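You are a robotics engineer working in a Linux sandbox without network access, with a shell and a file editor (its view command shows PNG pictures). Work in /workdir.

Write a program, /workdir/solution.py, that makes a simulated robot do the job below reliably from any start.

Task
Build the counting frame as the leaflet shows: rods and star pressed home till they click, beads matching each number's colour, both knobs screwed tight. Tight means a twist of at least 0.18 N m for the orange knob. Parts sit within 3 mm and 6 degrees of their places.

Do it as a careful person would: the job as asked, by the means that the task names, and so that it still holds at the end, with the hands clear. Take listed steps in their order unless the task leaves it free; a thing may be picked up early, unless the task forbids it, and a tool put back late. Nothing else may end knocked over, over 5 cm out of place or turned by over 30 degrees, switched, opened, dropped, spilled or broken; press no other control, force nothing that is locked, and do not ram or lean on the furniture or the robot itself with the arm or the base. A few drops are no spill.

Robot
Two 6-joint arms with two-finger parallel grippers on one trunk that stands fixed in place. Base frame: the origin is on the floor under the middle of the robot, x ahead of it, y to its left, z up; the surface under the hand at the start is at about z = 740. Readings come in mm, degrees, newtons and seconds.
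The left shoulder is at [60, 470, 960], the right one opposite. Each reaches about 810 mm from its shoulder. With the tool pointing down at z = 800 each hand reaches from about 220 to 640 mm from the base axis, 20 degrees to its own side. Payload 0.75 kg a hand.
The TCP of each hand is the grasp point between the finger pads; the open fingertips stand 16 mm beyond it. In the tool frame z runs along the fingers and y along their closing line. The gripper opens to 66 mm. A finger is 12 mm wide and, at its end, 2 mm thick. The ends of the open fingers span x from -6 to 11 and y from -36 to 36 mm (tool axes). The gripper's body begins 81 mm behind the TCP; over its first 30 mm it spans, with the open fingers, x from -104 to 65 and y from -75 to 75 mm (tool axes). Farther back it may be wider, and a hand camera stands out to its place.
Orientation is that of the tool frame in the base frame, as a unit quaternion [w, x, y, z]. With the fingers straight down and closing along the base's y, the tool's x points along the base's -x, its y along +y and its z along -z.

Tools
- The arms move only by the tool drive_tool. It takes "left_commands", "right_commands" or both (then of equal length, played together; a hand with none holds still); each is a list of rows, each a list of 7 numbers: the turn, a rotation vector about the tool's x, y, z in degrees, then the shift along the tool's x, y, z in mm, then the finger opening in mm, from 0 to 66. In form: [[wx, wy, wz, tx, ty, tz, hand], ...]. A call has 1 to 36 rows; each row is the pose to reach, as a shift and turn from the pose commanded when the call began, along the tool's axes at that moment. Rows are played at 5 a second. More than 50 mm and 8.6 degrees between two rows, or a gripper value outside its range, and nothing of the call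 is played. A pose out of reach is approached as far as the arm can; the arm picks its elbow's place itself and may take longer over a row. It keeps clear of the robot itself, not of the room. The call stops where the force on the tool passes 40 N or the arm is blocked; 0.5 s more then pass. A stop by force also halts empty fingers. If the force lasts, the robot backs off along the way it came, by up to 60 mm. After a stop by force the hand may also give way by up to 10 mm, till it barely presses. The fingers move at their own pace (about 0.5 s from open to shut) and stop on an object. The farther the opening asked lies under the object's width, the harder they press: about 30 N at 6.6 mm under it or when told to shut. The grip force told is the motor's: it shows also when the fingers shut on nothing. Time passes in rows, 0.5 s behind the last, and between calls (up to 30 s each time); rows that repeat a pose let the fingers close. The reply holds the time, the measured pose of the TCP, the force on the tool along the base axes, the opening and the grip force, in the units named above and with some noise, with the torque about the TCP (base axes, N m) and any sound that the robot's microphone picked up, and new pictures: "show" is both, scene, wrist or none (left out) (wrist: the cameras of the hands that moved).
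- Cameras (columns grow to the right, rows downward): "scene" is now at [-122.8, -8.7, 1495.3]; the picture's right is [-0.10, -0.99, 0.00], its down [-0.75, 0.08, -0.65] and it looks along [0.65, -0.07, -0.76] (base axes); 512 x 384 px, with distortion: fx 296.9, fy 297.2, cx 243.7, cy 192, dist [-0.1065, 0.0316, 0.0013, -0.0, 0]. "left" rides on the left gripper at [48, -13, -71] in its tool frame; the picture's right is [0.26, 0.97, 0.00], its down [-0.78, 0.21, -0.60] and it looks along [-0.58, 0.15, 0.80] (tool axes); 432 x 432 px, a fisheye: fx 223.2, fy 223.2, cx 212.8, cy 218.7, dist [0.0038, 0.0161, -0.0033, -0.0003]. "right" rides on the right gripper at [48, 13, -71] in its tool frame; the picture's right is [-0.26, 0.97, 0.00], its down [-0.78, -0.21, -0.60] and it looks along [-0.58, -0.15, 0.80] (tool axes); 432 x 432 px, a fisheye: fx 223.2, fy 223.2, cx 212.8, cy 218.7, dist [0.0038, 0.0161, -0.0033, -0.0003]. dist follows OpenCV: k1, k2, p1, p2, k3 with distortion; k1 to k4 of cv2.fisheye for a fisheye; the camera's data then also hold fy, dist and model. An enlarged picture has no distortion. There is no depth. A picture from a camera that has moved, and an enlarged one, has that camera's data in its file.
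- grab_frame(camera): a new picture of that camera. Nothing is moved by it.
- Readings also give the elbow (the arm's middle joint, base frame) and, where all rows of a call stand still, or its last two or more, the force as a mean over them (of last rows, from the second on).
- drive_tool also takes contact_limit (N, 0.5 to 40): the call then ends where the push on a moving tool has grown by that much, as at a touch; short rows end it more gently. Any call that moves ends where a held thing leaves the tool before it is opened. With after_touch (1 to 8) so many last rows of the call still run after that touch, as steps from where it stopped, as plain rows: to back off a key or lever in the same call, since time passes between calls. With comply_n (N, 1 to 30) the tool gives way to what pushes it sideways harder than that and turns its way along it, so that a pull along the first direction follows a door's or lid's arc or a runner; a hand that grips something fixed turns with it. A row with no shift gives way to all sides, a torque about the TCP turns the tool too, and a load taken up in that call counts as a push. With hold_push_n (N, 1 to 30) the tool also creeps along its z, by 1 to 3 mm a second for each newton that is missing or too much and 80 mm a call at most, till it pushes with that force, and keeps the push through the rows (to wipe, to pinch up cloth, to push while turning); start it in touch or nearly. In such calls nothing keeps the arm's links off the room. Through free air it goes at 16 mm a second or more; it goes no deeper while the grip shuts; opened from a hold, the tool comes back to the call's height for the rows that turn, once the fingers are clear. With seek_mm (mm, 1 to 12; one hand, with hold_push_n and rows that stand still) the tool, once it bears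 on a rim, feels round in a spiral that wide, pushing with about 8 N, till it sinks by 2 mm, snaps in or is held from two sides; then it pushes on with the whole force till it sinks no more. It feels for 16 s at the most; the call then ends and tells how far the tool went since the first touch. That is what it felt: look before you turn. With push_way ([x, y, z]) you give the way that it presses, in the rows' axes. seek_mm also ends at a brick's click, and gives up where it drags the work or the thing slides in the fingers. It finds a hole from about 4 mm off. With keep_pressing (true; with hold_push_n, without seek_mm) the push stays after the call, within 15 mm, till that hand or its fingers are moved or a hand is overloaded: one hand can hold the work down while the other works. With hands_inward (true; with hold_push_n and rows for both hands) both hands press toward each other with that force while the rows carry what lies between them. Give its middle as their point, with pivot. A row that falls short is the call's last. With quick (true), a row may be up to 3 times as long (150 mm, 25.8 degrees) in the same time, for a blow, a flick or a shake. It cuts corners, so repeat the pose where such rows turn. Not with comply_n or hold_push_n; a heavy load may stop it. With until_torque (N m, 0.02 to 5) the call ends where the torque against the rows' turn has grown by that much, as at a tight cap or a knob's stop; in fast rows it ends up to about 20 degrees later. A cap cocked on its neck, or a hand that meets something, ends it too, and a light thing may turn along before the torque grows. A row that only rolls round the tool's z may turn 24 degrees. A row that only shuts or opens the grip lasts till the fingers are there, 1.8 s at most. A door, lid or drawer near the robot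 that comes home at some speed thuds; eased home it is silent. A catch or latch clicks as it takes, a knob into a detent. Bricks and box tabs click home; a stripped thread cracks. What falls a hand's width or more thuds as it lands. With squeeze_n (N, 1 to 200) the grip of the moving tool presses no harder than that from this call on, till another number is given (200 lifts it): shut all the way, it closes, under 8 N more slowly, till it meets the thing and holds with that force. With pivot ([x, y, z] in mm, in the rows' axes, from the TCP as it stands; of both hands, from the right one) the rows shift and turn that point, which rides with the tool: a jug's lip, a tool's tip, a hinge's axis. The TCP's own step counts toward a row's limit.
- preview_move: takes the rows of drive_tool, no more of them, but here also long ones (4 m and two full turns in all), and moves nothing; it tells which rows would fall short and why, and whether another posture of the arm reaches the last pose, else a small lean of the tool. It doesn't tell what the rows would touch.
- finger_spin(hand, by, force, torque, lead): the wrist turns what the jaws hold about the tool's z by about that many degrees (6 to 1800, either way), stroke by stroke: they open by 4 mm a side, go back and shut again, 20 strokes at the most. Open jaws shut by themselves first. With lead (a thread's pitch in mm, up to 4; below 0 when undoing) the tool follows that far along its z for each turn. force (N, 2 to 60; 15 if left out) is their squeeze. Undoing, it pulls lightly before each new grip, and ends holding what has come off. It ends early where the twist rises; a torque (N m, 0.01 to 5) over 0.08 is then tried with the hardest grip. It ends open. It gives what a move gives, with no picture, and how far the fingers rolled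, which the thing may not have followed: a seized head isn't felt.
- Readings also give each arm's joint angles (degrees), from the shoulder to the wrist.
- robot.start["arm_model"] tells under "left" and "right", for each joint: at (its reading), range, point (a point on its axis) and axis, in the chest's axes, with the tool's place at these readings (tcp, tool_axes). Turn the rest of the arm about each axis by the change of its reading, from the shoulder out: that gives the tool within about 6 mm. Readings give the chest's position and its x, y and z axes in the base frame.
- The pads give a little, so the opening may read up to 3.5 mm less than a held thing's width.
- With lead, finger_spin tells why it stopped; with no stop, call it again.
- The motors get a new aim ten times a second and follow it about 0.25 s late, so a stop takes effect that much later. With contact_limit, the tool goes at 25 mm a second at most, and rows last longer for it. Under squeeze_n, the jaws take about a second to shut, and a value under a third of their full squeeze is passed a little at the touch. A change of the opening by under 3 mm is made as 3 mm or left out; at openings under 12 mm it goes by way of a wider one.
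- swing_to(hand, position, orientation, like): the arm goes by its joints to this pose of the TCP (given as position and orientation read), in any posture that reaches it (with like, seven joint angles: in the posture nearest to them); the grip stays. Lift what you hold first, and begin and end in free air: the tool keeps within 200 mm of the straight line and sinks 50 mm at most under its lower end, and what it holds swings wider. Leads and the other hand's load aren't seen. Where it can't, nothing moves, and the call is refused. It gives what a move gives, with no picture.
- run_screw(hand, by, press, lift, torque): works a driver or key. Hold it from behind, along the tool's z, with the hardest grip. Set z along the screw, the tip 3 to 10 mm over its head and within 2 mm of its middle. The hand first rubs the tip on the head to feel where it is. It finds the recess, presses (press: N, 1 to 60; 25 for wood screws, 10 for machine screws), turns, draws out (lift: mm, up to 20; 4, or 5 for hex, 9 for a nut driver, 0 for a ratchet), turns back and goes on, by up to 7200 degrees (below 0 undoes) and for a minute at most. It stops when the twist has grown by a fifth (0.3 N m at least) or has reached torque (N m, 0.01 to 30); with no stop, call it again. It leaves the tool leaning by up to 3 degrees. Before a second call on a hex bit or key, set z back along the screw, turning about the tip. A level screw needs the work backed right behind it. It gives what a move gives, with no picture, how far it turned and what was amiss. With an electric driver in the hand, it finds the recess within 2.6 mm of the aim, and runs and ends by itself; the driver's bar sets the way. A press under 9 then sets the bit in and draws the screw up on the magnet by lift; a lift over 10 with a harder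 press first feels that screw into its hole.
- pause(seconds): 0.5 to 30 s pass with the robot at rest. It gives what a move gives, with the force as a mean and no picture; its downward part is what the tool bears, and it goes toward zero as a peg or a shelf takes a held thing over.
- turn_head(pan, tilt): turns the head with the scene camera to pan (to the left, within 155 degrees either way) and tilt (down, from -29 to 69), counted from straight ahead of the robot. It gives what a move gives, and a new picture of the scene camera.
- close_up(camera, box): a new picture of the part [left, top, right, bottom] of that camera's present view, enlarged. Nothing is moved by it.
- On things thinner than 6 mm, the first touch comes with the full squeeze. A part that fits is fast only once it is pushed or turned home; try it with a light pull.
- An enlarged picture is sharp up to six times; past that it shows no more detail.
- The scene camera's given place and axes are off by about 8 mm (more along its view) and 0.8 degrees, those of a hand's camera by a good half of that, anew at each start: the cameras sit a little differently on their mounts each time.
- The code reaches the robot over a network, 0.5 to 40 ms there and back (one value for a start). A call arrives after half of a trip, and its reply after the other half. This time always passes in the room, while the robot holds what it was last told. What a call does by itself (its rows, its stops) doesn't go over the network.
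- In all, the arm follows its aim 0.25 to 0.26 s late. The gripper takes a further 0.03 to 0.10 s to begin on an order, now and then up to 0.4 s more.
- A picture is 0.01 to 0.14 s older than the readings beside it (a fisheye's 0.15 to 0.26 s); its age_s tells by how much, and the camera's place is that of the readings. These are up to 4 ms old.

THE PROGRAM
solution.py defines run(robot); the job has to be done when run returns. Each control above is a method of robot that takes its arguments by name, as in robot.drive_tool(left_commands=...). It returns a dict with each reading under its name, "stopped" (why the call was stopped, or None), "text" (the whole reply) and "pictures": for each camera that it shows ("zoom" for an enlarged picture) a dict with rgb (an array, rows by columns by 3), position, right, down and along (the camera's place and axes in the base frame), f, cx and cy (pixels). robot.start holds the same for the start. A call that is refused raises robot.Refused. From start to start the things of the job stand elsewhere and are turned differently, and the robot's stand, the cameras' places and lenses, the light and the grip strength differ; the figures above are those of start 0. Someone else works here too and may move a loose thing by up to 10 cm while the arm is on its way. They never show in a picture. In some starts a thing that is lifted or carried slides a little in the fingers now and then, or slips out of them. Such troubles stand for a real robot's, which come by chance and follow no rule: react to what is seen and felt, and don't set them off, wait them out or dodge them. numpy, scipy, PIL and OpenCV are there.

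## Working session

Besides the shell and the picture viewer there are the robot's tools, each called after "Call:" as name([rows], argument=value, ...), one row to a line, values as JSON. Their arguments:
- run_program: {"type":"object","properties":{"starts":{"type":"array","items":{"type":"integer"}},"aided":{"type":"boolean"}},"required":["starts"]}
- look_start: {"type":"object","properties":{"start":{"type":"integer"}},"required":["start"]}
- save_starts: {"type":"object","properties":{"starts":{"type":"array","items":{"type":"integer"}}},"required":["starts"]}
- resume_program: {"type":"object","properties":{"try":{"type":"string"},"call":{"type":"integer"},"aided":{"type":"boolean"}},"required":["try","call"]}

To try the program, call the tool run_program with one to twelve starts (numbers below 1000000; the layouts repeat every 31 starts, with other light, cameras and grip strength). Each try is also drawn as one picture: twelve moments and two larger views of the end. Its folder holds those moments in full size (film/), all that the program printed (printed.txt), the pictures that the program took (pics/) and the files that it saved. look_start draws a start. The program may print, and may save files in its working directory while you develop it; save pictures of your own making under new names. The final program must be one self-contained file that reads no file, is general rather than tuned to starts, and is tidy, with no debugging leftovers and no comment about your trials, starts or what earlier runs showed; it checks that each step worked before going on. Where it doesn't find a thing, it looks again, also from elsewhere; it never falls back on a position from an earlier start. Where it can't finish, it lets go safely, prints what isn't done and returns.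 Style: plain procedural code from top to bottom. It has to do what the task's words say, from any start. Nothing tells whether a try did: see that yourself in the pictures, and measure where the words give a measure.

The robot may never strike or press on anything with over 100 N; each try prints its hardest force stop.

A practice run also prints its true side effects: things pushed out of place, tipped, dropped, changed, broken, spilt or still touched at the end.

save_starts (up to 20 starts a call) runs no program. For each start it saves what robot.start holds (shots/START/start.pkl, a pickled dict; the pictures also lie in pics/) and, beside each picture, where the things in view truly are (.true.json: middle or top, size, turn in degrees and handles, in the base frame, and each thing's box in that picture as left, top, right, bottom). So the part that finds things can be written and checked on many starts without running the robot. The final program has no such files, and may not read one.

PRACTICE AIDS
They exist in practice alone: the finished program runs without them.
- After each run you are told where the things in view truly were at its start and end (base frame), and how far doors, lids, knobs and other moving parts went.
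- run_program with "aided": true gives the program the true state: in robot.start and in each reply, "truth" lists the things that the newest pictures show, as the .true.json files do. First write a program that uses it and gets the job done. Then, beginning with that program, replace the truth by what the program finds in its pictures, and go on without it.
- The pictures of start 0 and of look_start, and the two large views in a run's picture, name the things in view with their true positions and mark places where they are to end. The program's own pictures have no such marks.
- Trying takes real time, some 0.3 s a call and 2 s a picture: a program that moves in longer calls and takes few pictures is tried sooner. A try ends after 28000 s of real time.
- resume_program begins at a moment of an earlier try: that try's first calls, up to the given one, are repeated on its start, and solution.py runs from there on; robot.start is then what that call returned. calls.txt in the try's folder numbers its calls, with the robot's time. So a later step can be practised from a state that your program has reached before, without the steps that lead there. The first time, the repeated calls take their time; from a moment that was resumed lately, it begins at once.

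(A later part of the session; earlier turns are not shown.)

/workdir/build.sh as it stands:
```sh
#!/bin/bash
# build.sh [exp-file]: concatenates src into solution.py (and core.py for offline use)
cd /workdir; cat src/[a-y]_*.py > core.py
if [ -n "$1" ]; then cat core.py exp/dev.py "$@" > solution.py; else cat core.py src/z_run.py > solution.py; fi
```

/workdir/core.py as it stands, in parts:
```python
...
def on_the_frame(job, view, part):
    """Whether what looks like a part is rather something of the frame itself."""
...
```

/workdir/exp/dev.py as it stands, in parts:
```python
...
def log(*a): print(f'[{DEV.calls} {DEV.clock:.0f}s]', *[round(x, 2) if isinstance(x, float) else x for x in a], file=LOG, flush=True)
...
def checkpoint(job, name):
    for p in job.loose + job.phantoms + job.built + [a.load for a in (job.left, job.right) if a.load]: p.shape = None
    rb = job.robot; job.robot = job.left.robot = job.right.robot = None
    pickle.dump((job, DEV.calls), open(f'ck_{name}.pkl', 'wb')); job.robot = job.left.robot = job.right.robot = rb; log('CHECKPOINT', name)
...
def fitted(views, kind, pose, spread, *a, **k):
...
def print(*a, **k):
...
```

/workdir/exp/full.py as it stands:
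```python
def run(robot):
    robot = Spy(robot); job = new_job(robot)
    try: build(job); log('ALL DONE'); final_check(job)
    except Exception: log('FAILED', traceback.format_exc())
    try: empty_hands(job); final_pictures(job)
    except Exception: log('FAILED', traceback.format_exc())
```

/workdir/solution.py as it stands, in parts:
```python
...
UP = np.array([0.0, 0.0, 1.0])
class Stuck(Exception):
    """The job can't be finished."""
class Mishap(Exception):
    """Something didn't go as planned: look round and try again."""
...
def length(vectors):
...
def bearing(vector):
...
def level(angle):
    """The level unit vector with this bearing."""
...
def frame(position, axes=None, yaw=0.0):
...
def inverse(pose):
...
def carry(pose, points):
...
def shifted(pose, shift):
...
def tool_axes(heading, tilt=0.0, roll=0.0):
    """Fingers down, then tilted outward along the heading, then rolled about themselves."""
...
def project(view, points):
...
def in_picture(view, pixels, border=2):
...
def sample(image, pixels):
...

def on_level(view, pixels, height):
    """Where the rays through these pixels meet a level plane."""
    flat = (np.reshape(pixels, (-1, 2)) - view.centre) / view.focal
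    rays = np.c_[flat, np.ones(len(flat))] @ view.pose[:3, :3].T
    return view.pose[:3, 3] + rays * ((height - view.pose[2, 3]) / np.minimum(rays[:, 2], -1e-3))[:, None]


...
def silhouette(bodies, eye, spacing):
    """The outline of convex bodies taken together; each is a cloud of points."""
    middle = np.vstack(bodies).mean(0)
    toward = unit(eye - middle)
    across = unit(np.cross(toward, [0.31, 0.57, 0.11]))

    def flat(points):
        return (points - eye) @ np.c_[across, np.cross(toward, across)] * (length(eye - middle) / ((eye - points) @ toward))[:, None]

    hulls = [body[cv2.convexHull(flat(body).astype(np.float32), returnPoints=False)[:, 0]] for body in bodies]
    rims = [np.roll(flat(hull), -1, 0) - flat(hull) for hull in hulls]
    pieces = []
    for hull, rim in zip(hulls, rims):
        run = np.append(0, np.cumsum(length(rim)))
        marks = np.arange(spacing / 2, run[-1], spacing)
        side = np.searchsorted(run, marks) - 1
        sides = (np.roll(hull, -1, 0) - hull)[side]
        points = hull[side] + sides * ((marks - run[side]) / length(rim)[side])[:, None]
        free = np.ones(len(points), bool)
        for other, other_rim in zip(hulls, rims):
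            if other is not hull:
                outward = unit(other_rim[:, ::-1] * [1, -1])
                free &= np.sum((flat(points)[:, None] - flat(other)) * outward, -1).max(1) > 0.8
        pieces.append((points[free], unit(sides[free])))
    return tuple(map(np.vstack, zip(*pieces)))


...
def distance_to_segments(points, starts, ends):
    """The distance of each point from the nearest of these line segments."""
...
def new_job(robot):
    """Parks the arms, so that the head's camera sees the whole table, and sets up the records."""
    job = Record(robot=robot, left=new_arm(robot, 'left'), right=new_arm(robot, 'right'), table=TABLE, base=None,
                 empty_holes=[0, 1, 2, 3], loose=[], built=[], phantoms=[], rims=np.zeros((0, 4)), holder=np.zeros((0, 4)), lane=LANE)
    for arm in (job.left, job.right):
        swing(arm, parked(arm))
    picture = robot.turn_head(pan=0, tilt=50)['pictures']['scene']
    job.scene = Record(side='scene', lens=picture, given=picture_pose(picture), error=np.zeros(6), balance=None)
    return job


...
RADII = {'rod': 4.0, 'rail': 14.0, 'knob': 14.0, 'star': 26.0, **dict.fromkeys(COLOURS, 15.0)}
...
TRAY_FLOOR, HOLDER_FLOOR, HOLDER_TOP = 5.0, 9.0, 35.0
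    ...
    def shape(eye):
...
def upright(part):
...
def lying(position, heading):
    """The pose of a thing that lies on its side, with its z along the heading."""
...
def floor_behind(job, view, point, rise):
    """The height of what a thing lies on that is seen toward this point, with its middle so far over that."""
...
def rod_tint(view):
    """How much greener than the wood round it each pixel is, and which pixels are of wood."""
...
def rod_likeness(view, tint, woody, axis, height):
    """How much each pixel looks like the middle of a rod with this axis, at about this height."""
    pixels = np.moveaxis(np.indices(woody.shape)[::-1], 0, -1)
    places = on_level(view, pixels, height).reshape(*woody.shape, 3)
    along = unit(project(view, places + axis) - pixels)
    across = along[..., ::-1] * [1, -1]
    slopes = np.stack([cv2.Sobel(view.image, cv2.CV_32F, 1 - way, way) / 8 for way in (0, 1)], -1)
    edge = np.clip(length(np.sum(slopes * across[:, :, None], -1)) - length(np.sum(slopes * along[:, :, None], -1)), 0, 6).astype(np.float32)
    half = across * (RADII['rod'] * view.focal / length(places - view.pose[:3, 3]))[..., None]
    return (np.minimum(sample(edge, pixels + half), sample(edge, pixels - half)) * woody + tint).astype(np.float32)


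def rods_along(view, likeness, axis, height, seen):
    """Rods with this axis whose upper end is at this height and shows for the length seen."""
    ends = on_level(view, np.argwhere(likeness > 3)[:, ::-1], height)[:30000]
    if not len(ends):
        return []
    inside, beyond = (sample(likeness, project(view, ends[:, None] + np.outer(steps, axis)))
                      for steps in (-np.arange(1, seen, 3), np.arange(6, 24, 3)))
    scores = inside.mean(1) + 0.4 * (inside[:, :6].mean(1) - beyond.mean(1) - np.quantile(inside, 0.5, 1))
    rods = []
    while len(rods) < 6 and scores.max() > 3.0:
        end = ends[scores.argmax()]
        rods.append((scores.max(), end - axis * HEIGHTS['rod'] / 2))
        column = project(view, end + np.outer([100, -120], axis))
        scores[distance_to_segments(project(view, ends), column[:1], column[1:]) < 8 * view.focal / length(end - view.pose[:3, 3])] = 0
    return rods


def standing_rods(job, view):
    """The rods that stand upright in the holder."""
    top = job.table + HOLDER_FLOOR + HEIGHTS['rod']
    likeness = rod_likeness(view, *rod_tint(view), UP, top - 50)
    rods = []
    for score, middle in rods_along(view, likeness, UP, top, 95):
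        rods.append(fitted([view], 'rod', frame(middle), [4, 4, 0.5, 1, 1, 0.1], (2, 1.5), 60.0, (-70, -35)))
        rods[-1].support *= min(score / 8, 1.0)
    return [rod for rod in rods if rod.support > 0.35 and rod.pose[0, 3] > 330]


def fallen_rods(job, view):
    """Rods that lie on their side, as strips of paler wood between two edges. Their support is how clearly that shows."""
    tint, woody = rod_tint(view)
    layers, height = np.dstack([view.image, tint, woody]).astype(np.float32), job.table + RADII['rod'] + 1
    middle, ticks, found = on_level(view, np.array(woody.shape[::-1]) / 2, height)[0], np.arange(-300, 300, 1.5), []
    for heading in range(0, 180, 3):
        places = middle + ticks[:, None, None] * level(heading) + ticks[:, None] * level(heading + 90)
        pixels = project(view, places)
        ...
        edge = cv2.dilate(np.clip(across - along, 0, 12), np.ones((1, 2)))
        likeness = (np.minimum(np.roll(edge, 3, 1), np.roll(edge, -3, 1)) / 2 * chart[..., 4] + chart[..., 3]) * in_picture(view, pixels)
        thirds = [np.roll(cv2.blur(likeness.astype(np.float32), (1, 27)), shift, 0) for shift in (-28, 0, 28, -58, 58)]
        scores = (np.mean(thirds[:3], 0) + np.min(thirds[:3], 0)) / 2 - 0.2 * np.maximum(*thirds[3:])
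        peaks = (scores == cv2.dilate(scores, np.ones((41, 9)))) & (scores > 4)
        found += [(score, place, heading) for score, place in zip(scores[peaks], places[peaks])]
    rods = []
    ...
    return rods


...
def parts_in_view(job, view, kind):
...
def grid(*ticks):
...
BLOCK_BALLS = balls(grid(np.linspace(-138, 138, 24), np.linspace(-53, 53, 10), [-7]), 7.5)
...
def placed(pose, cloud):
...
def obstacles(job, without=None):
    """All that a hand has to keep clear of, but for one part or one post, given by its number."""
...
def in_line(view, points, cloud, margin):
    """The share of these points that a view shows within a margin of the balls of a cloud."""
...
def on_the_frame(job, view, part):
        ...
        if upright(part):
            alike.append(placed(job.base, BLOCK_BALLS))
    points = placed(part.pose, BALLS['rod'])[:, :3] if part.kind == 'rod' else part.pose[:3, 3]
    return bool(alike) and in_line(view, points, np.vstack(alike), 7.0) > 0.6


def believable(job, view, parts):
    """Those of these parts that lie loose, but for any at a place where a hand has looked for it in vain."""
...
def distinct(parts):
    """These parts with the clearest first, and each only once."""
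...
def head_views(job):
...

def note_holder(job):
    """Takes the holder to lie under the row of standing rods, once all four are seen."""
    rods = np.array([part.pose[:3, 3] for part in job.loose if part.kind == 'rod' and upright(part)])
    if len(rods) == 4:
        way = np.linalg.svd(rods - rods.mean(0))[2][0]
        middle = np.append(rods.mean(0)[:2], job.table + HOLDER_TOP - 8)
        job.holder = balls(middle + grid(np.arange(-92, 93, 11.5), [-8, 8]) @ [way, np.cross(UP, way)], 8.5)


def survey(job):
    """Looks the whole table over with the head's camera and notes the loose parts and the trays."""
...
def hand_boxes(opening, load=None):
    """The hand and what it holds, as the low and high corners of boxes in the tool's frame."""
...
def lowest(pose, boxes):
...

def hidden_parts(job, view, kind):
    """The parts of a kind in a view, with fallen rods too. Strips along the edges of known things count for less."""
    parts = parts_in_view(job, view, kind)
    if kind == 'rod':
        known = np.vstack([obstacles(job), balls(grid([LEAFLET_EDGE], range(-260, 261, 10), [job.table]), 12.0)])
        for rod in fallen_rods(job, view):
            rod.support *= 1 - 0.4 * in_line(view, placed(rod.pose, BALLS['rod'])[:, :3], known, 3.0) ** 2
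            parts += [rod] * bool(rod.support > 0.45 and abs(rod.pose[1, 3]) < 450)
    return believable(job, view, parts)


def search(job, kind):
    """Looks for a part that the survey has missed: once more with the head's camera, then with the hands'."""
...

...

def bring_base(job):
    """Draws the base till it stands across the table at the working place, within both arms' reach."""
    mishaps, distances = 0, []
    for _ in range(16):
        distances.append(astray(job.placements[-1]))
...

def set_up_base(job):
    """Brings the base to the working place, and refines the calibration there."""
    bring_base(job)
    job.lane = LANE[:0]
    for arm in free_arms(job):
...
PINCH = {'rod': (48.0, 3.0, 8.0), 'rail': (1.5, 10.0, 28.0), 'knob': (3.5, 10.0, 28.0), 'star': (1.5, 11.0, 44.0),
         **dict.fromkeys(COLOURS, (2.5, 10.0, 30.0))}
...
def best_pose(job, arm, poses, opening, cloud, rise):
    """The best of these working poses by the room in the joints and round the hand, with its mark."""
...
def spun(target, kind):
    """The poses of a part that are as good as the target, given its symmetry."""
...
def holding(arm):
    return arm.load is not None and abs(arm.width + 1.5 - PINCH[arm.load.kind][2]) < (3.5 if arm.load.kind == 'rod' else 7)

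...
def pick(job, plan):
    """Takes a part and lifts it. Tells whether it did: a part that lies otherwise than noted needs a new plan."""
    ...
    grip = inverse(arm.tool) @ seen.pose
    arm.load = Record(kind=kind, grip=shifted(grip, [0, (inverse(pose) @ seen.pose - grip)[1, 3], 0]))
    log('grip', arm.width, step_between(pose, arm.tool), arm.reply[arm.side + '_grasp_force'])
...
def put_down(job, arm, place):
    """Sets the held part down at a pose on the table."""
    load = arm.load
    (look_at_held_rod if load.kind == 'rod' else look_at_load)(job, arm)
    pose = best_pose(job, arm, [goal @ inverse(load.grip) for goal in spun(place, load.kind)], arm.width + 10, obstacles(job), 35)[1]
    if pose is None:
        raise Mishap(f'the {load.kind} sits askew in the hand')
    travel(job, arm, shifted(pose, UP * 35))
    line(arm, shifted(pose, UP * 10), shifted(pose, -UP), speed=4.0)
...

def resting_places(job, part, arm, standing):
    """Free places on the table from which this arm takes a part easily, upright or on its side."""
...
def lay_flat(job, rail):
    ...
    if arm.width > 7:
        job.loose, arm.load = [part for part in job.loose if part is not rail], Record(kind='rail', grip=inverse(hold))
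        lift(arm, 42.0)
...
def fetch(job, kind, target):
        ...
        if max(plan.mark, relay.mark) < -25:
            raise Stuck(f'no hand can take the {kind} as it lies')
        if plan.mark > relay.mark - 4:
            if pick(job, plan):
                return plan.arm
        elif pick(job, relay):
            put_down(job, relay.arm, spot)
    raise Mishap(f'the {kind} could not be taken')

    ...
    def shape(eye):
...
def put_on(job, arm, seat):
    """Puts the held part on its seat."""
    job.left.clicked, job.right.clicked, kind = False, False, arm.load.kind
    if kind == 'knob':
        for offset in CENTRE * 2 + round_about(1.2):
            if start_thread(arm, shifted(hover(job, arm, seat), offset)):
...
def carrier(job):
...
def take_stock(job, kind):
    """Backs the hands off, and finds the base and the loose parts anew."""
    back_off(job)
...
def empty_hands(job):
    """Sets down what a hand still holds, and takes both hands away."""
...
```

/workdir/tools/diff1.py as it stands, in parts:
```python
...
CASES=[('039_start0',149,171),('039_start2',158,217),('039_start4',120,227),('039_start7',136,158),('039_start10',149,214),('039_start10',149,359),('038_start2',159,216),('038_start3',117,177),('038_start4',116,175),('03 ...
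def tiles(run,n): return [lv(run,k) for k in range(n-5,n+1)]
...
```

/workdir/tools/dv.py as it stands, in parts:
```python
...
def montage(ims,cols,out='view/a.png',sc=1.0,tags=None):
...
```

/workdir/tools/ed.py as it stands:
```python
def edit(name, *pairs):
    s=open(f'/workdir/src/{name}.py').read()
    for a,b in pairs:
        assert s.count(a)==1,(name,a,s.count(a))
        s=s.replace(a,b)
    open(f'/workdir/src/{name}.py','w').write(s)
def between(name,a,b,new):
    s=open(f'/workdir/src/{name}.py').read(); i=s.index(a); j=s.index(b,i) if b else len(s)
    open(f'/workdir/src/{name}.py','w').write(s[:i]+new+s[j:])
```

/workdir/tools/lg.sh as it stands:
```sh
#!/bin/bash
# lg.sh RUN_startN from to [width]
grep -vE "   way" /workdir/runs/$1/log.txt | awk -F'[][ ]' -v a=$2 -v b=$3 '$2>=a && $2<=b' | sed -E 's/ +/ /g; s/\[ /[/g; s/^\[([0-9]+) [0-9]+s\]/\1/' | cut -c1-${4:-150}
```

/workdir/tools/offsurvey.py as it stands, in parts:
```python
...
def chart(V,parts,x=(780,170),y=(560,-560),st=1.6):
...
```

View /workdir/view/a.png

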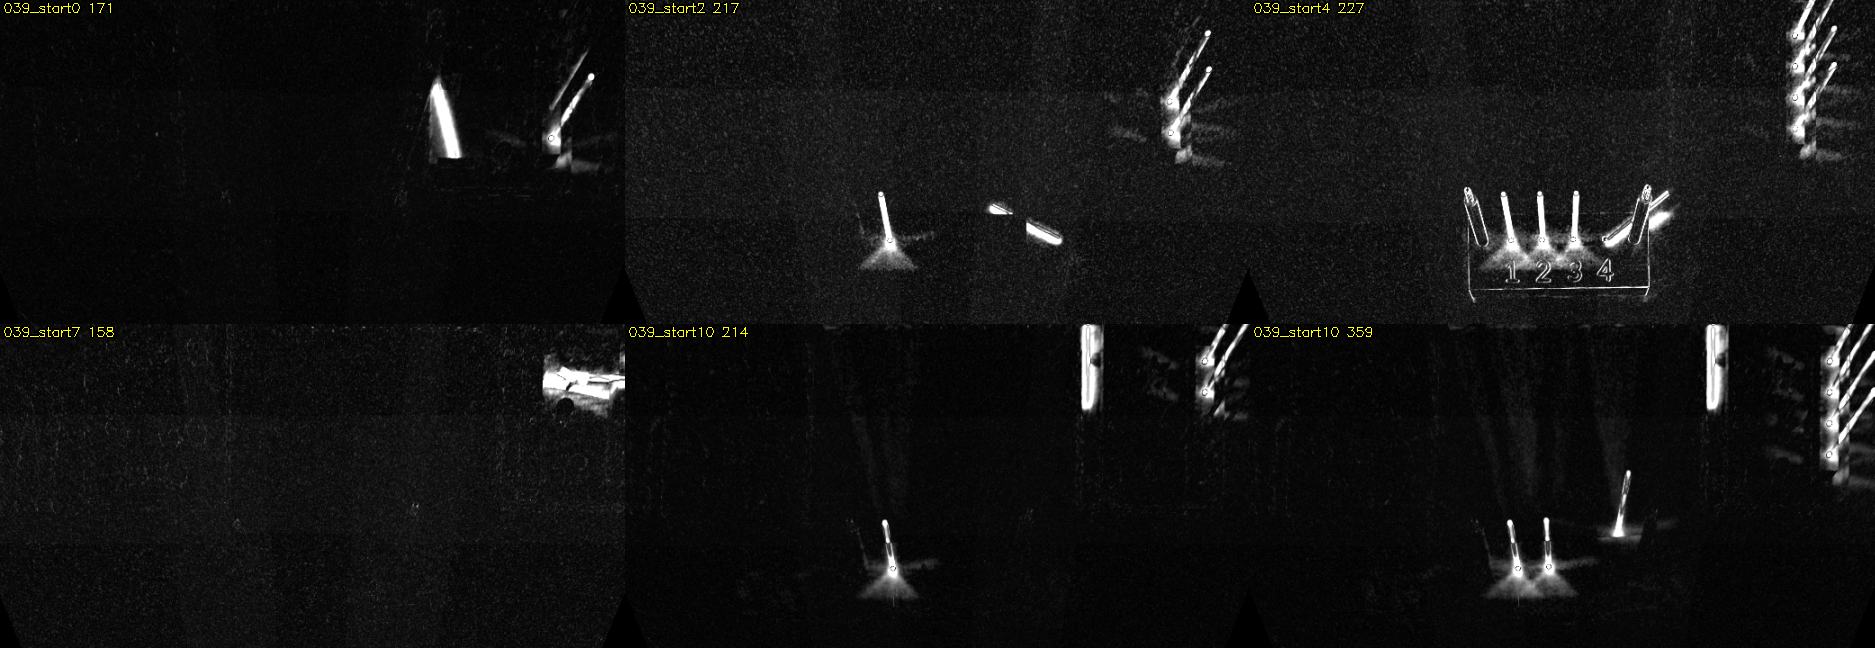

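```bash
cd /workdir && python3 - <<'E'
import sys; sys.path.insert(0,'tools')
from ed import *
edit('c_vision', ("marks = np.arange(spacing / 2, run[-1], spacing)", "marks = np.arange(spacing / 2, min(run[-1], 1000), spacing)"),
("def on_level(view, pixels, height):", '''def all_pixels(view):
    return np.moveaxis(np.indices(view.image.shape[:2])[::-1], 0, -1)


def on_level(view, pixels, height):'''))
edit('f_parts',
("    pixels = np.moveaxis(np.indices(woody.shape)[::-1], 0, -1)\n", "    pixels = all_pixels(view)\n"),
('"""The rods that stand upright in the holder."""', '"""The rods that stand upright, in the holder or beside it."""'),
('''        rods.append(fitted([view], 'rod', frame(middle), [4, 4, 0.5''', '''        if len(job.holder) and length(job.holder[:, :2] - middle[:2]).min() > 40:
            middle = on_level(view, project(view, middle + UP * 63), top - HOLDER_FLOOR + 1)[0] - UP * 63
        rods.append(fitted([view], 'rod', frame(middle), [4, 4, 0.5'''),
('''def fallen_rods(job, view):
    """Rods that lie on their side, as strips of paler wood between two edges. Their support is how clearly that shows."""
    tint, woody = rod_tint(view)
    layers, height = np.dstack([view.image, tint, woody]).astype(np.float32), job.table + RADII['rod'] + 1
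''', '''def newness(job, view):
    """How much each pixel differs, from 0 to 1, from what the head's camera saw before a rod went missing."""
    if view.camera is not job.scene:
        return np.ones(view.image.shape[:2])
    old = min(job.earlier, key=lambda old: length(old.centre / old.focal - view.centre / view.focal))
    change = length(view.image - sample(old.image, (all_pixels(view) - view.centre) * old.focal / view.focal + old.centre))
    return np.clip(cv2.blur(change, (5, 5)) / 12 - 0.8, 0, 1)


def fallen_rods(job, view):
    """Rods that lie on their side, as new strips of paler wood between two edges. Their support is how clearly that shows."""
    tint, woody = rod_tint(view)
    layers, height = np.dstack([view.image, tint, woody, newness(job, view)]).astype(np.float32), job.table + RADII['rod'] + 1
'''),
("/ 2 * chart[..., 4] + chart[..., 3]) * in_picture(view, pixels)", "/ 2 * chart[..., 4] + chart[..., 3]) * chart[..., 5] * in_picture(view, pixels)"),
("np.ones((41, 9)))) & (scores > 4)", "np.ones((41, 9)))) & (scores > 2)"))
edit('g_survey', ("    note_holder(job)\n    log(", "    note_holder(job)\n    if not job.earlier or sum(part.kind == 'rod' for part in job.loose + job.built) == 4:\n        job.earlier = views\n    log("))
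edit('e_calibration', ("built=[], phantoms=[], rims", "built=[], phantoms=[], earlier=[], rims"))
between('h_search', "def hidden_parts(", "def search(", '''def hidden_parts(job, view, kind):
    """The parts of a kind in a view, with fallen rods too. The hands seek those only where the platform hides them from the head."""
    parts = parts_in_view(job, view, kind)
    if kind == 'rod':
        parts += [rod for rod in fallen_rods(job, view) if view.camera is job.scene or (rod.pose[0, 3] < 250 and rod.support > 0.45)]
    return believable(job, view, parts)


''')
edit('j_pick',
("    return arm.load is not None and abs(arm.width + 1.5 - PINCH[arm.load.kind][2]) < (3.5 if arm.load.kind == 'rod' else 7)",
 "    if arm.load is None:\n        return False\n    return 6 < arm.width < 10 if arm.load.kind == 'rod' else abs(arm.width + 1.5 - PINCH[arm.load.kind][2]) < 7"),
("    arm.load = Record(kind=kind, grip=shifted(grip, [0, (inverse(pose) @ seen.pose - grip)[1, 3], 0]))", "    arm.load = Record(kind=kind, grip=shifted(grip, [0, (inverse(pose) @ seen.pose - grip)[1, 3], 0]), tries=0)"),
("Record(kind='rail', grip=inverse(hold))", "Record(kind='rail', grip=inverse(hold), tries=2)"),
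('''    """Sets the held part down at a pose on the table."""
    load = arm.load
    (look_at_held_rod if load.kind == 'rod' else look_at_load)(job, arm)
    pose = best_pose(job, arm, [goal @ inverse(load.grip) for goal in spun(place, load.kind)], arm.width + 10, obstacles(job), 35)[1]
    if pose is None:
        raise Mishap(f'the {load.kind} sits askew in the hand')
''', '''    """Sets the held part down at a pose on the table or, where the grip doesn't allow that, as it hangs."""
    load = arm.load
    mark, pose = best_pose(job, arm, [goal @ inverse(load.grip) for goal in spun(place, load.kind)], arm.width + 10, obstacles(job), 35)
    if mark < -30:
        pose = frame(place[:3, 3], tool_axes(bearing(place[:3, 3] - arm.shoulder), 10))
        pose = shifted(pose, UP * (job.table + 1 - lowest(pose, hand_boxes(arm.width, load))))
'''),
("def resting_places(job, part, arm, standing):", '''def move_part(job, plan, place):
    if pick(job, plan):
        (look_at_held_rod if plan.part.kind == 'rod' else look_at_load)(job, plan.arm)
        put_down(job, plan.arm, place)


def resting_places(job, part, arm, standing):'''),
('''            raise Stuck(f'no hand can take the {kind} as it lies')
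        if plan.mark > relay.mark - 4:
            if pick(job, plan):
                return plan.arm
        elif pick(job, relay):
            put_down(job, relay.arm, spot)
''', '''            job.phantoms += parts
            raise Mishap(f'no hand can take the {kind} as it lies')
        if relay.mark - 4 > plan.mark:
            move_part(job, relay, spot)
        elif pick(job, plan):
            return plan.arm
'''))
edit('k_place', ("False, False, arm.load.kind\n", "False, False, arm.load.kind\n    arm.load.tries += 1\n"))
edit('m_job', ("            if pick(job, plan):\n                put_down(job, plan.arm, spot)\n", "            move_part(job, plan, spot)\n"),
('"""Backs the hands off, and finds the base and the loose parts anew."""', '"""Backs the hands off, and finds the base and the loose parts anew. A part that keeps failing is set down for a new grip."""'),
("        bring_base(job)\n    if not carrier(job) and", "        bring_base(job)\n    if carrier(job) and carrier(job).load.tries > 1:\n        empty_hands(job)\n    if not carrier(job) and"))
s=open('exp/dev.py').read()
s=s.replace("rb = job.robot; job.robot = job.left.robot = job.right.robot = None","rb = job.robot; job.robot = job.left.robot = job.right.robot = None")
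open('exp/dev.py','w').write(s)
E
./build.sh exp/full.py && python3 tools/lint.py solution.py | tail -3
cat > tools/diff2.py <<'E'
import sys; sys.path.insert(0,'/workdir/tools')
from diff1 import *
import glob,time
for run,a,b in CASES:
    cks=[(pickle.load(open(f,'rb')),f) for f in glob.glob(f'runs/{run}/ck_*.pkl')]
    job=max([c for c in cks if c[0][1]<=b],key=lambda c:c[0][1])[0][0]
    A,B=tiles(run,a),tiles(run,b); job.earlier=A; job.phantoms=[]; job.base=B[0].base
    for v in A+B: v.camera=job.scene
    t=time.time(); found=distinct([p for v in B for p in hidden_parts(job,v,'rod')])
    print(run,b,len(job.built),[(*p.pose[:3,3].round().astype(int).tolist(),'U' if upright(p) else int(bearing(p.pose[:3,2])),round(float(p.support),2)) for p in found],'%.0fs'%(time.time()-t))
E
python3 tools/diff2.py
```

```text
undefined []
unused ['_', 'balls_of', 'restore', 'star_point', 'stroke_outline', 'time']
dups {'fitted', 'look'}
039_start0 171 0 [(518, -222, 747, 12, 1.17), (620, -388, 812, 'U', 0.96), (520, -386, 812, 'U', 0.95), (570, -387, 812, 'U', 0.91), (587, -428, 747, 150, 0.5), (457, -246, 747, 26, 0.2)] 14s
039_start2 217 1 [(630, -372, 812, 'U', 0.84), (580, -374, 812, 'U', 0.74), (345, -154, 747, 63, 0.64), (332, -144, 772, 66, 0.49), (529, -396, 747, 0, 0.22)] 14s
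039_start4 227 3 [(368, -139, 748, 123, 0.41), (576, -403, 748, 0, 0.36), (400, -177, 748, 135, 0.28)] 14s
039_start7 158 0 [(629, -454, 748, 87, 1.13), (535, -506, 813, 'U', 0.91), (585, -508, 813, 'U', 0.89), (479, -499, 813, 'U', 0.62), (451, -475, 813, 'U', 0.5), (621, -418, 748, 69, 0.27), (640, -473, 748, 108, 0.22)] 15s
039_start10 214 1 [(650, -247, 748, 0, 1.17), (482, -430, 812, 'U', 0.92), (533, -431, 812, 'U', 0.86), (447, -406, 812, 'U', 0.68), (540, -213, 804, 'U', 0.43), (504, -212, 804, 'U', 0.37), (575, -213, 804, 'U', 0.37)] 15s
039_start10 359 2 [(650, -247, 748, 0, 1.17), (375, -92, 804, 'U', 0.93), (417, -101, 748, 171, 0.59), (539, -213, 804, 'U', 0.42), (575, -214, 804, 'U', 0.4), (505, -213, 804, 'U', 0.4), (605, -454, 748, 0, 0.25)] 15sTraceback (most recent call last):
  File "/workdir/tools/diff2.py", line 7, in <module>
    A,B=tiles(run,a),tiles(run,b); job.earlier=A; job.phantoms=[]; job.base=B[0].base
        ~~~~~^^^^^^^
  File "/workdir/tools/diff1.py", line 4, in tiles
    def tiles(run,n): return [lv(run,k) for k in range(n-5,n+1)]
                              ~~^^^^^^^
  File "/workdir/tools/dv.py", line 39, in lv
    d=pickle.load(open(f'runs/{run}/v/{n}.pkl','rb')); d['image']=cv2.imdecode(d.pop('png'),1).astype(np.float32); return Record(number=n,**d)
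                  ~~~~^^^^^^^^^^^^^^^^^^^^^^^^^^^^^^
FileNotFoundError: [Errno 2] No such file or directory: 'runs/038_start2/v/154.pkl'
```

```bash
cd /workdir && python3 - <<'E'
import glob,re,numpy as np,os
for d in sorted(glob.glob('runs/03[2-9]_*')):
    if not os.path.exists(d+'/log.txt'): continue
    out=[];first=False;n=0;inj=False
    for l in open(d+'/log.txt'):
        if 'INJECT' in l: inj=True
        if 'PICK' in l: first=True
        m=re.match(r'\[(\d+).*\] load (purple|blue|red|green|knob|star|rail) support (\S+) .*step \[(.*?)\]',l)
        if m and first:
            first=False;n+=1;s=np.array(m.group(4).split(),float)
            if np.linalg.norm(s[:3])>2.8 or np.linalg.norm(s[3:])>5: out.append((m.group(1),m.group(2),m.group(3),s.round(1).tolist()))
        if 'left the tool' in l and not inj: out.append(l[:60])
    if n: print(d[5:],n,out)
E
```

```text
032_start0 13 [('432', 'green', '0.75', [0.3, -0.3, 3.5, 0.3, 2.1, -0.0])]
032_start16 10 []
032_start3 11 []
032_start7 15 []
034_start14 3 []
034_start16 2 []
034_start3 2 []
034_start8 3 []
035_start14 6 []
035_start16 5 [('155', 'rail', '0.78', [1.0, 0.1, 3.6, 0.2, 0.4, 0.4]), '[193 287s]   * drive_tool stopped in row 12 (right hand): th']
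035_start3 5 [('129', 'rail', '0.85', [-0.2, -0.9, 3.0, -0.0, -0.3, 0.7]), '[163 232s]   * drive_tool stopped in row 4 (right hand): the', '[324 500s]   * drive_tool stopped in row 8 (left hand): the ', '[665 1060s]   * drive_tool stops so far: 10, the hardest at ', '[665 1060s] MISHAP stopped in row 4 (left hand): the held th']
035_start8 5 [('417', 'star', '0.79', [-0.2, 1.1, -0.9, 2.4, -0.3, 4.6])]
036_start3 1 []
037_start1 15 ['[193 317s]   * drive_tool stopped in row 13 (right hand): th', '[193 317s] MISHAP stopped in row 13 (right hand): the held t', ('916', 'star', '0.81', [-0.1, 0.6, -0.4, 1.8, -0.2, 6.7])]
037_start10 15 []
037_start11 15 []
037_start2 15 []
037_start4 15 []
037_start5 15 []
037_start6 15 [('786', 'star', '0.89', [1.5, -0.2, -2.0, -0.3, -0.3, -6.2])]
037_start9 15 []
038_start10 1 []
038_start2 1 []
038_start4 1 [('267', 'knob', '0.29', [-3.8, -1.3, -4.4, 0.1, 1.2, -0.0])]
038_start7 1 []
039_start1 10 ['[591 960s]   * drive_tool heard: thud, thud, thud, thud | st', '[591 960s] MISHAP stopped in row 16 (right hand): the held t']
039_start11 15 []
039_start16 15 []
039_start17 15 [('709', 'star', '0.92', [0.4, 0.2, -0.9, 1.8, -0.3, 5.7])]
```

```bash
cd /workdir && tools/lg.sh 037_start1 182 194 150; echo; tools/lg.sh 035_start16 187 193 150; echo; tools/lg.sh 035_start3 157 163 150; tools/lg.sh 035_start3 320 324 150
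```

```text
184 state [456.92 18.56 -59.25] pull [1. 195. 130.] expect [394.56 11.72 -91.58]
187 post right support 0.67 shift [0.34 -1.49 -1.19] joints [37.81 50.08 37.23 5.99 78.84 -18.45]
188 settle [-1.75 2.1 1.59 0. -0. -0.1 ]
189 settle [0.28 0.06 2.39 -0. -0. 0.22]
190 settle [-1.05 -0.51 2.58 0. -0. 0.15]
191 settle [0.77 0.28 0.1 0. -0. -0.03]
192 grip 17.5 29.8
193 * drive_tool stopped in row 13 (right hand): the held thing left the tool; the commanded pose is now the measured one
193 MISHAP stopped in row 13 (right hand): the held thing left the tool; the commanded pose is now the measured one

187 settle [-1.43 -0.7 -0.1 0. 0. 0.14]
188 settle [0.54 1.36 1.08 0. -0. 0.09]
189 settle [-0.24 -0.51 0.78 -0. 0. 0.15]
190 mate knob [-0.31 -0.19 -0.89 0. 0. 0.02] depth 1.11 [-1.2 -0.2 3.2] 26.2
191 thread [0.31 0.09 -1.11] [0.5 0. 7.5]
192 thread [-0.31 1.44 -2.51] [2.4 2.8 6.4]
193 * drive_tool stopped in row 12 (right hand): the held thing left the tool; the commanded pose is now the measured one
193 thread [-7.28 2.73 -3.24] [0. 1.3 -0.7]

157 settle [-1.32 -1.65 0.14 -0. -0. 0.15]
158 settle [-0.53 -1.01 -0.47 -0. 0. -0.25]
159 settle [0.16 -0.28 -0.26 -0. 0. -0.1 ]
160 mate knob [0.04 -0.34 -0.66 0. -0. 0.04] depth 1.34 [0.4 -0.1 3.4] 26.8
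161 thread [-0.05 0.34 -1.24] [-0.4 -2. 3.7]
162 thread [0.96 -0.29 -3.64] [0.4 -5.1 6.7]
163 * drive_tool stopped in row 4 (right hand): the held thing left the tool; the commanded pose is now the measured one
163 thread [-4.42 4.06 -3.99] [1.4 -0.4 0.2]
320 settle [-2.04 2.22 -1.13 0. 0. 0.13]
321 settle [-0.54 -0.15 0.88 0. 0. 0.07]
322 mate knob [0.69 0.58 -0.51 0. -0. 0.07] depth 1.49 [-1.3 0.9 -1.9] 26.4
323 thread [-0.59 -0.47 -1.39] [-0.6 0. 3.4]
324 * drive_tool stopped in row 8 (left hand): the held thing left the tool; the commanded pose is now the measured one
324 thread [0.03 -1.61 -2.47] [0.5 -1.8 1.3]
```

```bash
cd /workdir && python3 - <<'E'
import sys; sys.path.insert(0,'tools')
from ed import *
edit('f_parts',
('''    """How much each pixel differs, from 0 to 1, from what the head's camera saw before a rod went missing."""
    if view.camera is not job.scene:
''','''    """How much each pixel differs, from 0 to 1, from what the head's camera saw before the building began."""
    if view.camera is not job.scene or not job.earlier:
'''),
('''            middle = on_level(view, project(view, middle + UP * 63), top - HOLDER_FLOOR + 1)[0] - UP * 63
''','''            middle = on_level(view, project(view, middle + UP * 63), top - HOLDER_FLOOR + 1)[0] - UP * 63
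            score *= sample(newness(job, view), project(view, middle + grid([0], [0], range(-55, 60, 5)))[None]).mean()
'''),
("        return np.ones(view.image.shape[:2])\n","        return np.ones(view.image.shape[:2], np.float32)\n"),
('''    rods = []
    for score, place, heading in sorted(found, key=lambda peak: -peak[0]):
        place = on_level(view, project(view, place), floor_behind(job, view, place, 4.0) + 2.5)[0]
        if all(distance_to_segments(place, *carry(rod.pose, [[UP * 70], [-UP * 70]])) > 10 for rod in rods):
            rods.append(Record(kind='rod', pose=lying(place, heading), support=score / 10, count=40))
    return rods
''','''    rods, strips = [], []
    for score, place, heading in sorted(found, key=lambda peak: -peak[0]):
        if all(distance_to_segments(place, strip[:1], strip[1:]) > 10 for strip in strips):
            strips.append(place + np.outer([-70, 70], level(heading)))
            for floor in {floor_behind(job, view, place + along * level(heading), 4.0) for along in (-25, 0, 25)}:
                pose = lying(on_level(view, project(view, place), floor + 2.5)[0], heading)
                rods.append(Record(kind='rod', pose=pose, support=score / 10, count=40))
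    return rods
'''))
edit('g_survey', ("    if not job.earlier or sum(part.kind == 'rod' for part in job.loose + job.built) == 4:\n        job.earlier = views\n", ""),
('''    if len(rods) == 4:
        way = np.linalg.svd(rods - rods.mean(0))[2][0]
''','''    if len(rods) == 4 and length(rods - rods.mean(0)).max() < 85:
        way = np.linalg.svd(rods - rods.mean(0))[2][0]
'''))
edit('m_job', ("    set_up_base(job)\n    survey(job)\n", "    set_up_base(job)\n    survey(job)\n    job.earlier = head_views(job)\n"))
E
./build.sh exp/full.py && python3 tools/lint.py solution.py | tail -3; sed -i 's/for run,a,b in CASES:/for run,a,b in CASES[:6]:/' tools/diff2.py; python3 tools/diff2.py
```

```text
undefined []
unused ['_', 'balls_of', 'restore', 'star_point', 'stroke_outline', 'time']
dups {'look', 'fitted'}
039_start0 171 0 [(518, -222, 747, 12, 1.17), (620, -388, 812, 'U', 0.96), (520, -386, 812, 'U', 0.95), (570, -387, 812, 'U', 0.91), (587, -428, 747, 150, 0.5), (457, -246, 747, 26, 0.2)] 15s
039_start2 217 1 [(630, -372, 812, 'U', 0.84), (580, -374, 812, 'U', 0.74), (345, -154, 747, 63, 0.64), (329, -150, 772, 63, 0.64), (529, -396, 747, 0, 0.22)] 13s
039_start4 227 3 [(576, -403, 748, 0, 0.36), (400, -177, 748, 135, 0.28), (306, -92, 773, 147, 0.25)] 17s
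039_start7 158 0 [(629, -454, 748, 87, 1.13), (535, -506, 813, 'U', 0.91), (585, -508, 813, 'U', 0.89), (479, -499, 813, 'U', 0.62), (451, -475, 813, 'U', 0.5), (621, -418, 748, 69, 0.27), (640, -473, 748, 108, 0.22)] 16s
039_start10 214 1 [(650, -247, 748, 0, 1.17), (482, -430, 812, 'U', 0.92), (533, -431, 812, 'U', 0.86), (447, -406, 812, 'U', 0.68)] 17s
039_start10 359 2 [(650, -247, 748, 0, 1.17), (375, -92, 804, 'U', 0.86), (417, -101, 748, 171, 0.59), (605, -454, 748, 0, 0.25)] 15s
```

```bash
cd /workdir && python3 - <<'E'
import sys; sys.path.insert(0,'tools')
from ed import *
edit('f_parts',
("        if all(distance_to_segments(place, strip[:1], strip[1:]) > 10 for strip in strips):\n            strips.append(place + np.outer([-70, 70], level(heading)))\n",
 "        strip = place + np.outer([-70, 70, -25, 25], level(heading))\n        if all(distance_to_segments(strip[2:], other[:1], other[1:2]).max() > 12 for other in strips):\n            strips.append(strip)\n"),
("for floor in {floor_behind(job, view, place + along * level(heading), 4.0) for along in (-25, 0, 25)}:", "for floor in {floor_behind(job, view, point, 4.0) for point in strip[2:]}:"))
E
./build.sh exp/full.py && python3 tools/diff2.py
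```

```text
039_start0 171 0 [(518, -222, 747, 12, 1.17), (620, -388, 812, 'U', 0.96), (520, -386, 812, 'U', 0.95), (570, -387, 812, 'U', 0.91), (587, -428, 747, 150, 0.5), (457, -246, 747, 26, 0.2)] 16s
039_start2 217 1 [(630, -372, 812, 'U', 0.84), (580, -374, 812, 'U', 0.74), (345, -154, 747, 63, 0.64), (329, -150, 772, 63, 0.64), (320, -207, 747, 66, 0.23), (529, -396, 747, 0, 0.22)] 15s
039_start4 227 3 [(576, -403, 748, 0, 0.36), (400, -177, 748, 135, 0.28), (301, -85, 773, 150, 0.28), (371, -154, 748, 150, 0.26), (354, -149, 773, 150, 0.26), (301, -61, 773, 108, 0.25)] 17s
039_start7 158 0 [(629, -454, 748, 87, 1.13), (535, -506, 813, 'U', 0.91), (585, -508, 813, 'U', 0.89), (479, -499, 813, 'U', 0.62), (451, -475, 813, 'U', 0.5), (621, -419, 748, 66, 0.29), (640, -473, 748, 108, 0.22)] 15s
039_start10 214 1 [(650, -247, 748, 0, 1.17), (482, -430, 812, 'U', 0.92), (533, -431, 812, 'U', 0.86), (447, -406, 812, 'U', 0.68)] 17s
039_start10 359 2 [(650, -247, 748, 0, 1.17), (375, -92, 804, 'U', 0.86), (417, -101, 748, 171, 0.59), (605, -454, 748, 0, 0.25), (547, -453, 748, 0, 0.22)] 16s
```

```bash
cd /workdir && cat > tools/diff3.py <<'E'
import sys; sys.path.insert(0,'/workdir/tools')
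from diff1 import *
import glob,time
run,a,b=CASES[2]
cks=[(pickle.load(open(f,'rb')),f) for f in glob.glob(f'runs/{run}/ck_*.pkl')]
job=max([c for c in cks if c[0][1]<=b],key=lambda c:c[0][1])[0][0]
A,B=tiles(run,a),tiles(run,b); job.earlier=A; job.phantoms=[]; job.base=B[0].base
for v in A+B: v.camera=job.scene
ims=[]
for v in (B[3],B[5]):
    R=fallen_rods(job,v); print([(*p.pose[:3,3].round().astype(int).tolist(),int(bearing(p.pose[:3,2])),round(float(p.support),2),on_the_frame(job,v,p)) for p in R])
    ims.append(v.image)
montage(ims,2,sc=1.3)
E
python3 tools/diff3.py
```

```text
[(333, -109, 773, 129, 0.6, np.True_), (306, -92, 773, 147, 0.25, np.False_), (354, -132, 748, 141, 0.21, np.True_), (338, -128, 773, 141, 0.21, np.True_)]
[(332, -110, 773, 129, 0.6, np.True_), (362, 92, 748, 9, 0.52, np.True_), (345, 89, 773, 9, 0.52, np.True_), (363, -22, 748, 177, 0.52, np.True_), (347, -21, 773, 177, 0.52, np.True_), (361, 36, 748, 3, 0.51, np.True_), (345, 34, 773, 3, 0.51, np.True_), (301, -85, 773, 150, 0.28, np.False_), (371, -154, 748, 150, 0.26, np.False_), (354, -149, 773, 150, 0.26, np.False_), (301, -61, 773, 108, 0.25, np.False_), (294, -63, 773, 126, 0.25, np.False_), (318, -13, 773, 165, 0.21, np.True_)]
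```

View /workdir/view/a.png

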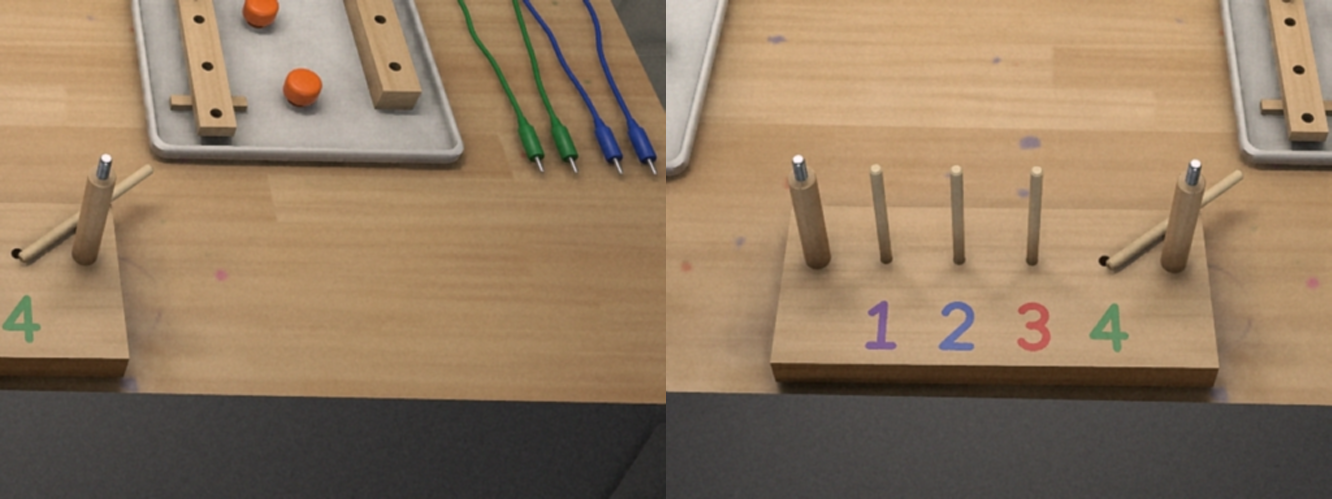

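```bash
cd /workdir && python3 - <<'E'
import sys; sys.path.insert(0,'tools')
from ed import *
edit('g_survey',
("            alike.append(placed(job.base, BLOCK_BALLS))\n", "            alike = [np.vstack([*alike, placed(job.base, BLOCK_BALLS)])]\n"),
("    return bool(alike) and in_line(view, points, np.vstack(alike), 7.0) > 0.6", "    return any(in_line(view, points, cloud, 7.0) > 0.6 for cloud in alike)"))
E
./build.sh exp/full.py && python3 tools/diff2.py | cut -c1-200; python3 tools/lint.py solution.py | tail -3
```

```text
039_start0 171 0 [(518, -222, 747, 12, 1.17), (620, -388, 812, 'U', 0.96), (520, -386, 812, 'U', 0.95), (570, -387, 812, 'U', 0.91), (587, -428, 747, 150, 0.5), (457, -246, 747, 26, 0.2)] 16s
039_start2 217 1 [(630, -372, 812, 'U', 0.84), (580, -374, 812, 'U', 0.74), (345, -154, 747, 63, 0.64), (329, -150, 772, 63, 0.64), (320, -207, 747, 66, 0.23), (529, -396, 747, 0, 0.22)] 18s
039_start4 227 3 [(333, -109, 773, 129, 0.6), (576, -403, 748, 0, 0.36), (400, -177, 748, 135, 0.28), (301, -85, 773, 150, 0.28), (371, -154, 748, 150, 0.26), (354, -149, 773, 150, 0.26), (301, -61, 7
039_start7 158 0 [(629, -454, 748, 87, 1.13), (535, -506, 813, 'U', 0.91), (585, -508, 813, 'U', 0.89), (479, -499, 813, 'U', 0.62), (451, -475, 813, 'U', 0.5), (621, -419, 748, 66, 0.29), (640, -473,
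039_start10 214 1 [(650, -247, 748, 0, 1.17), (482, -430, 812, 'U', 0.92), (533, -431, 812, 'U', 0.86), (447, -406, 812, 'U', 0.68)] 17s
039_start10 359 2 [(650, -247, 748, 0, 1.17), (375, -92, 804, 'U', 0.86), (417, -101, 748, 171, 0.59), (605, -454, 748, 0, 0.25), (547, -453, 748, 0, 0.22)] 17s
undefined []
unused ['_', 'balls_of', 'restore', 'star_point', 'stroke_outline', 'time']
dups {'fitted', 'look'}
```

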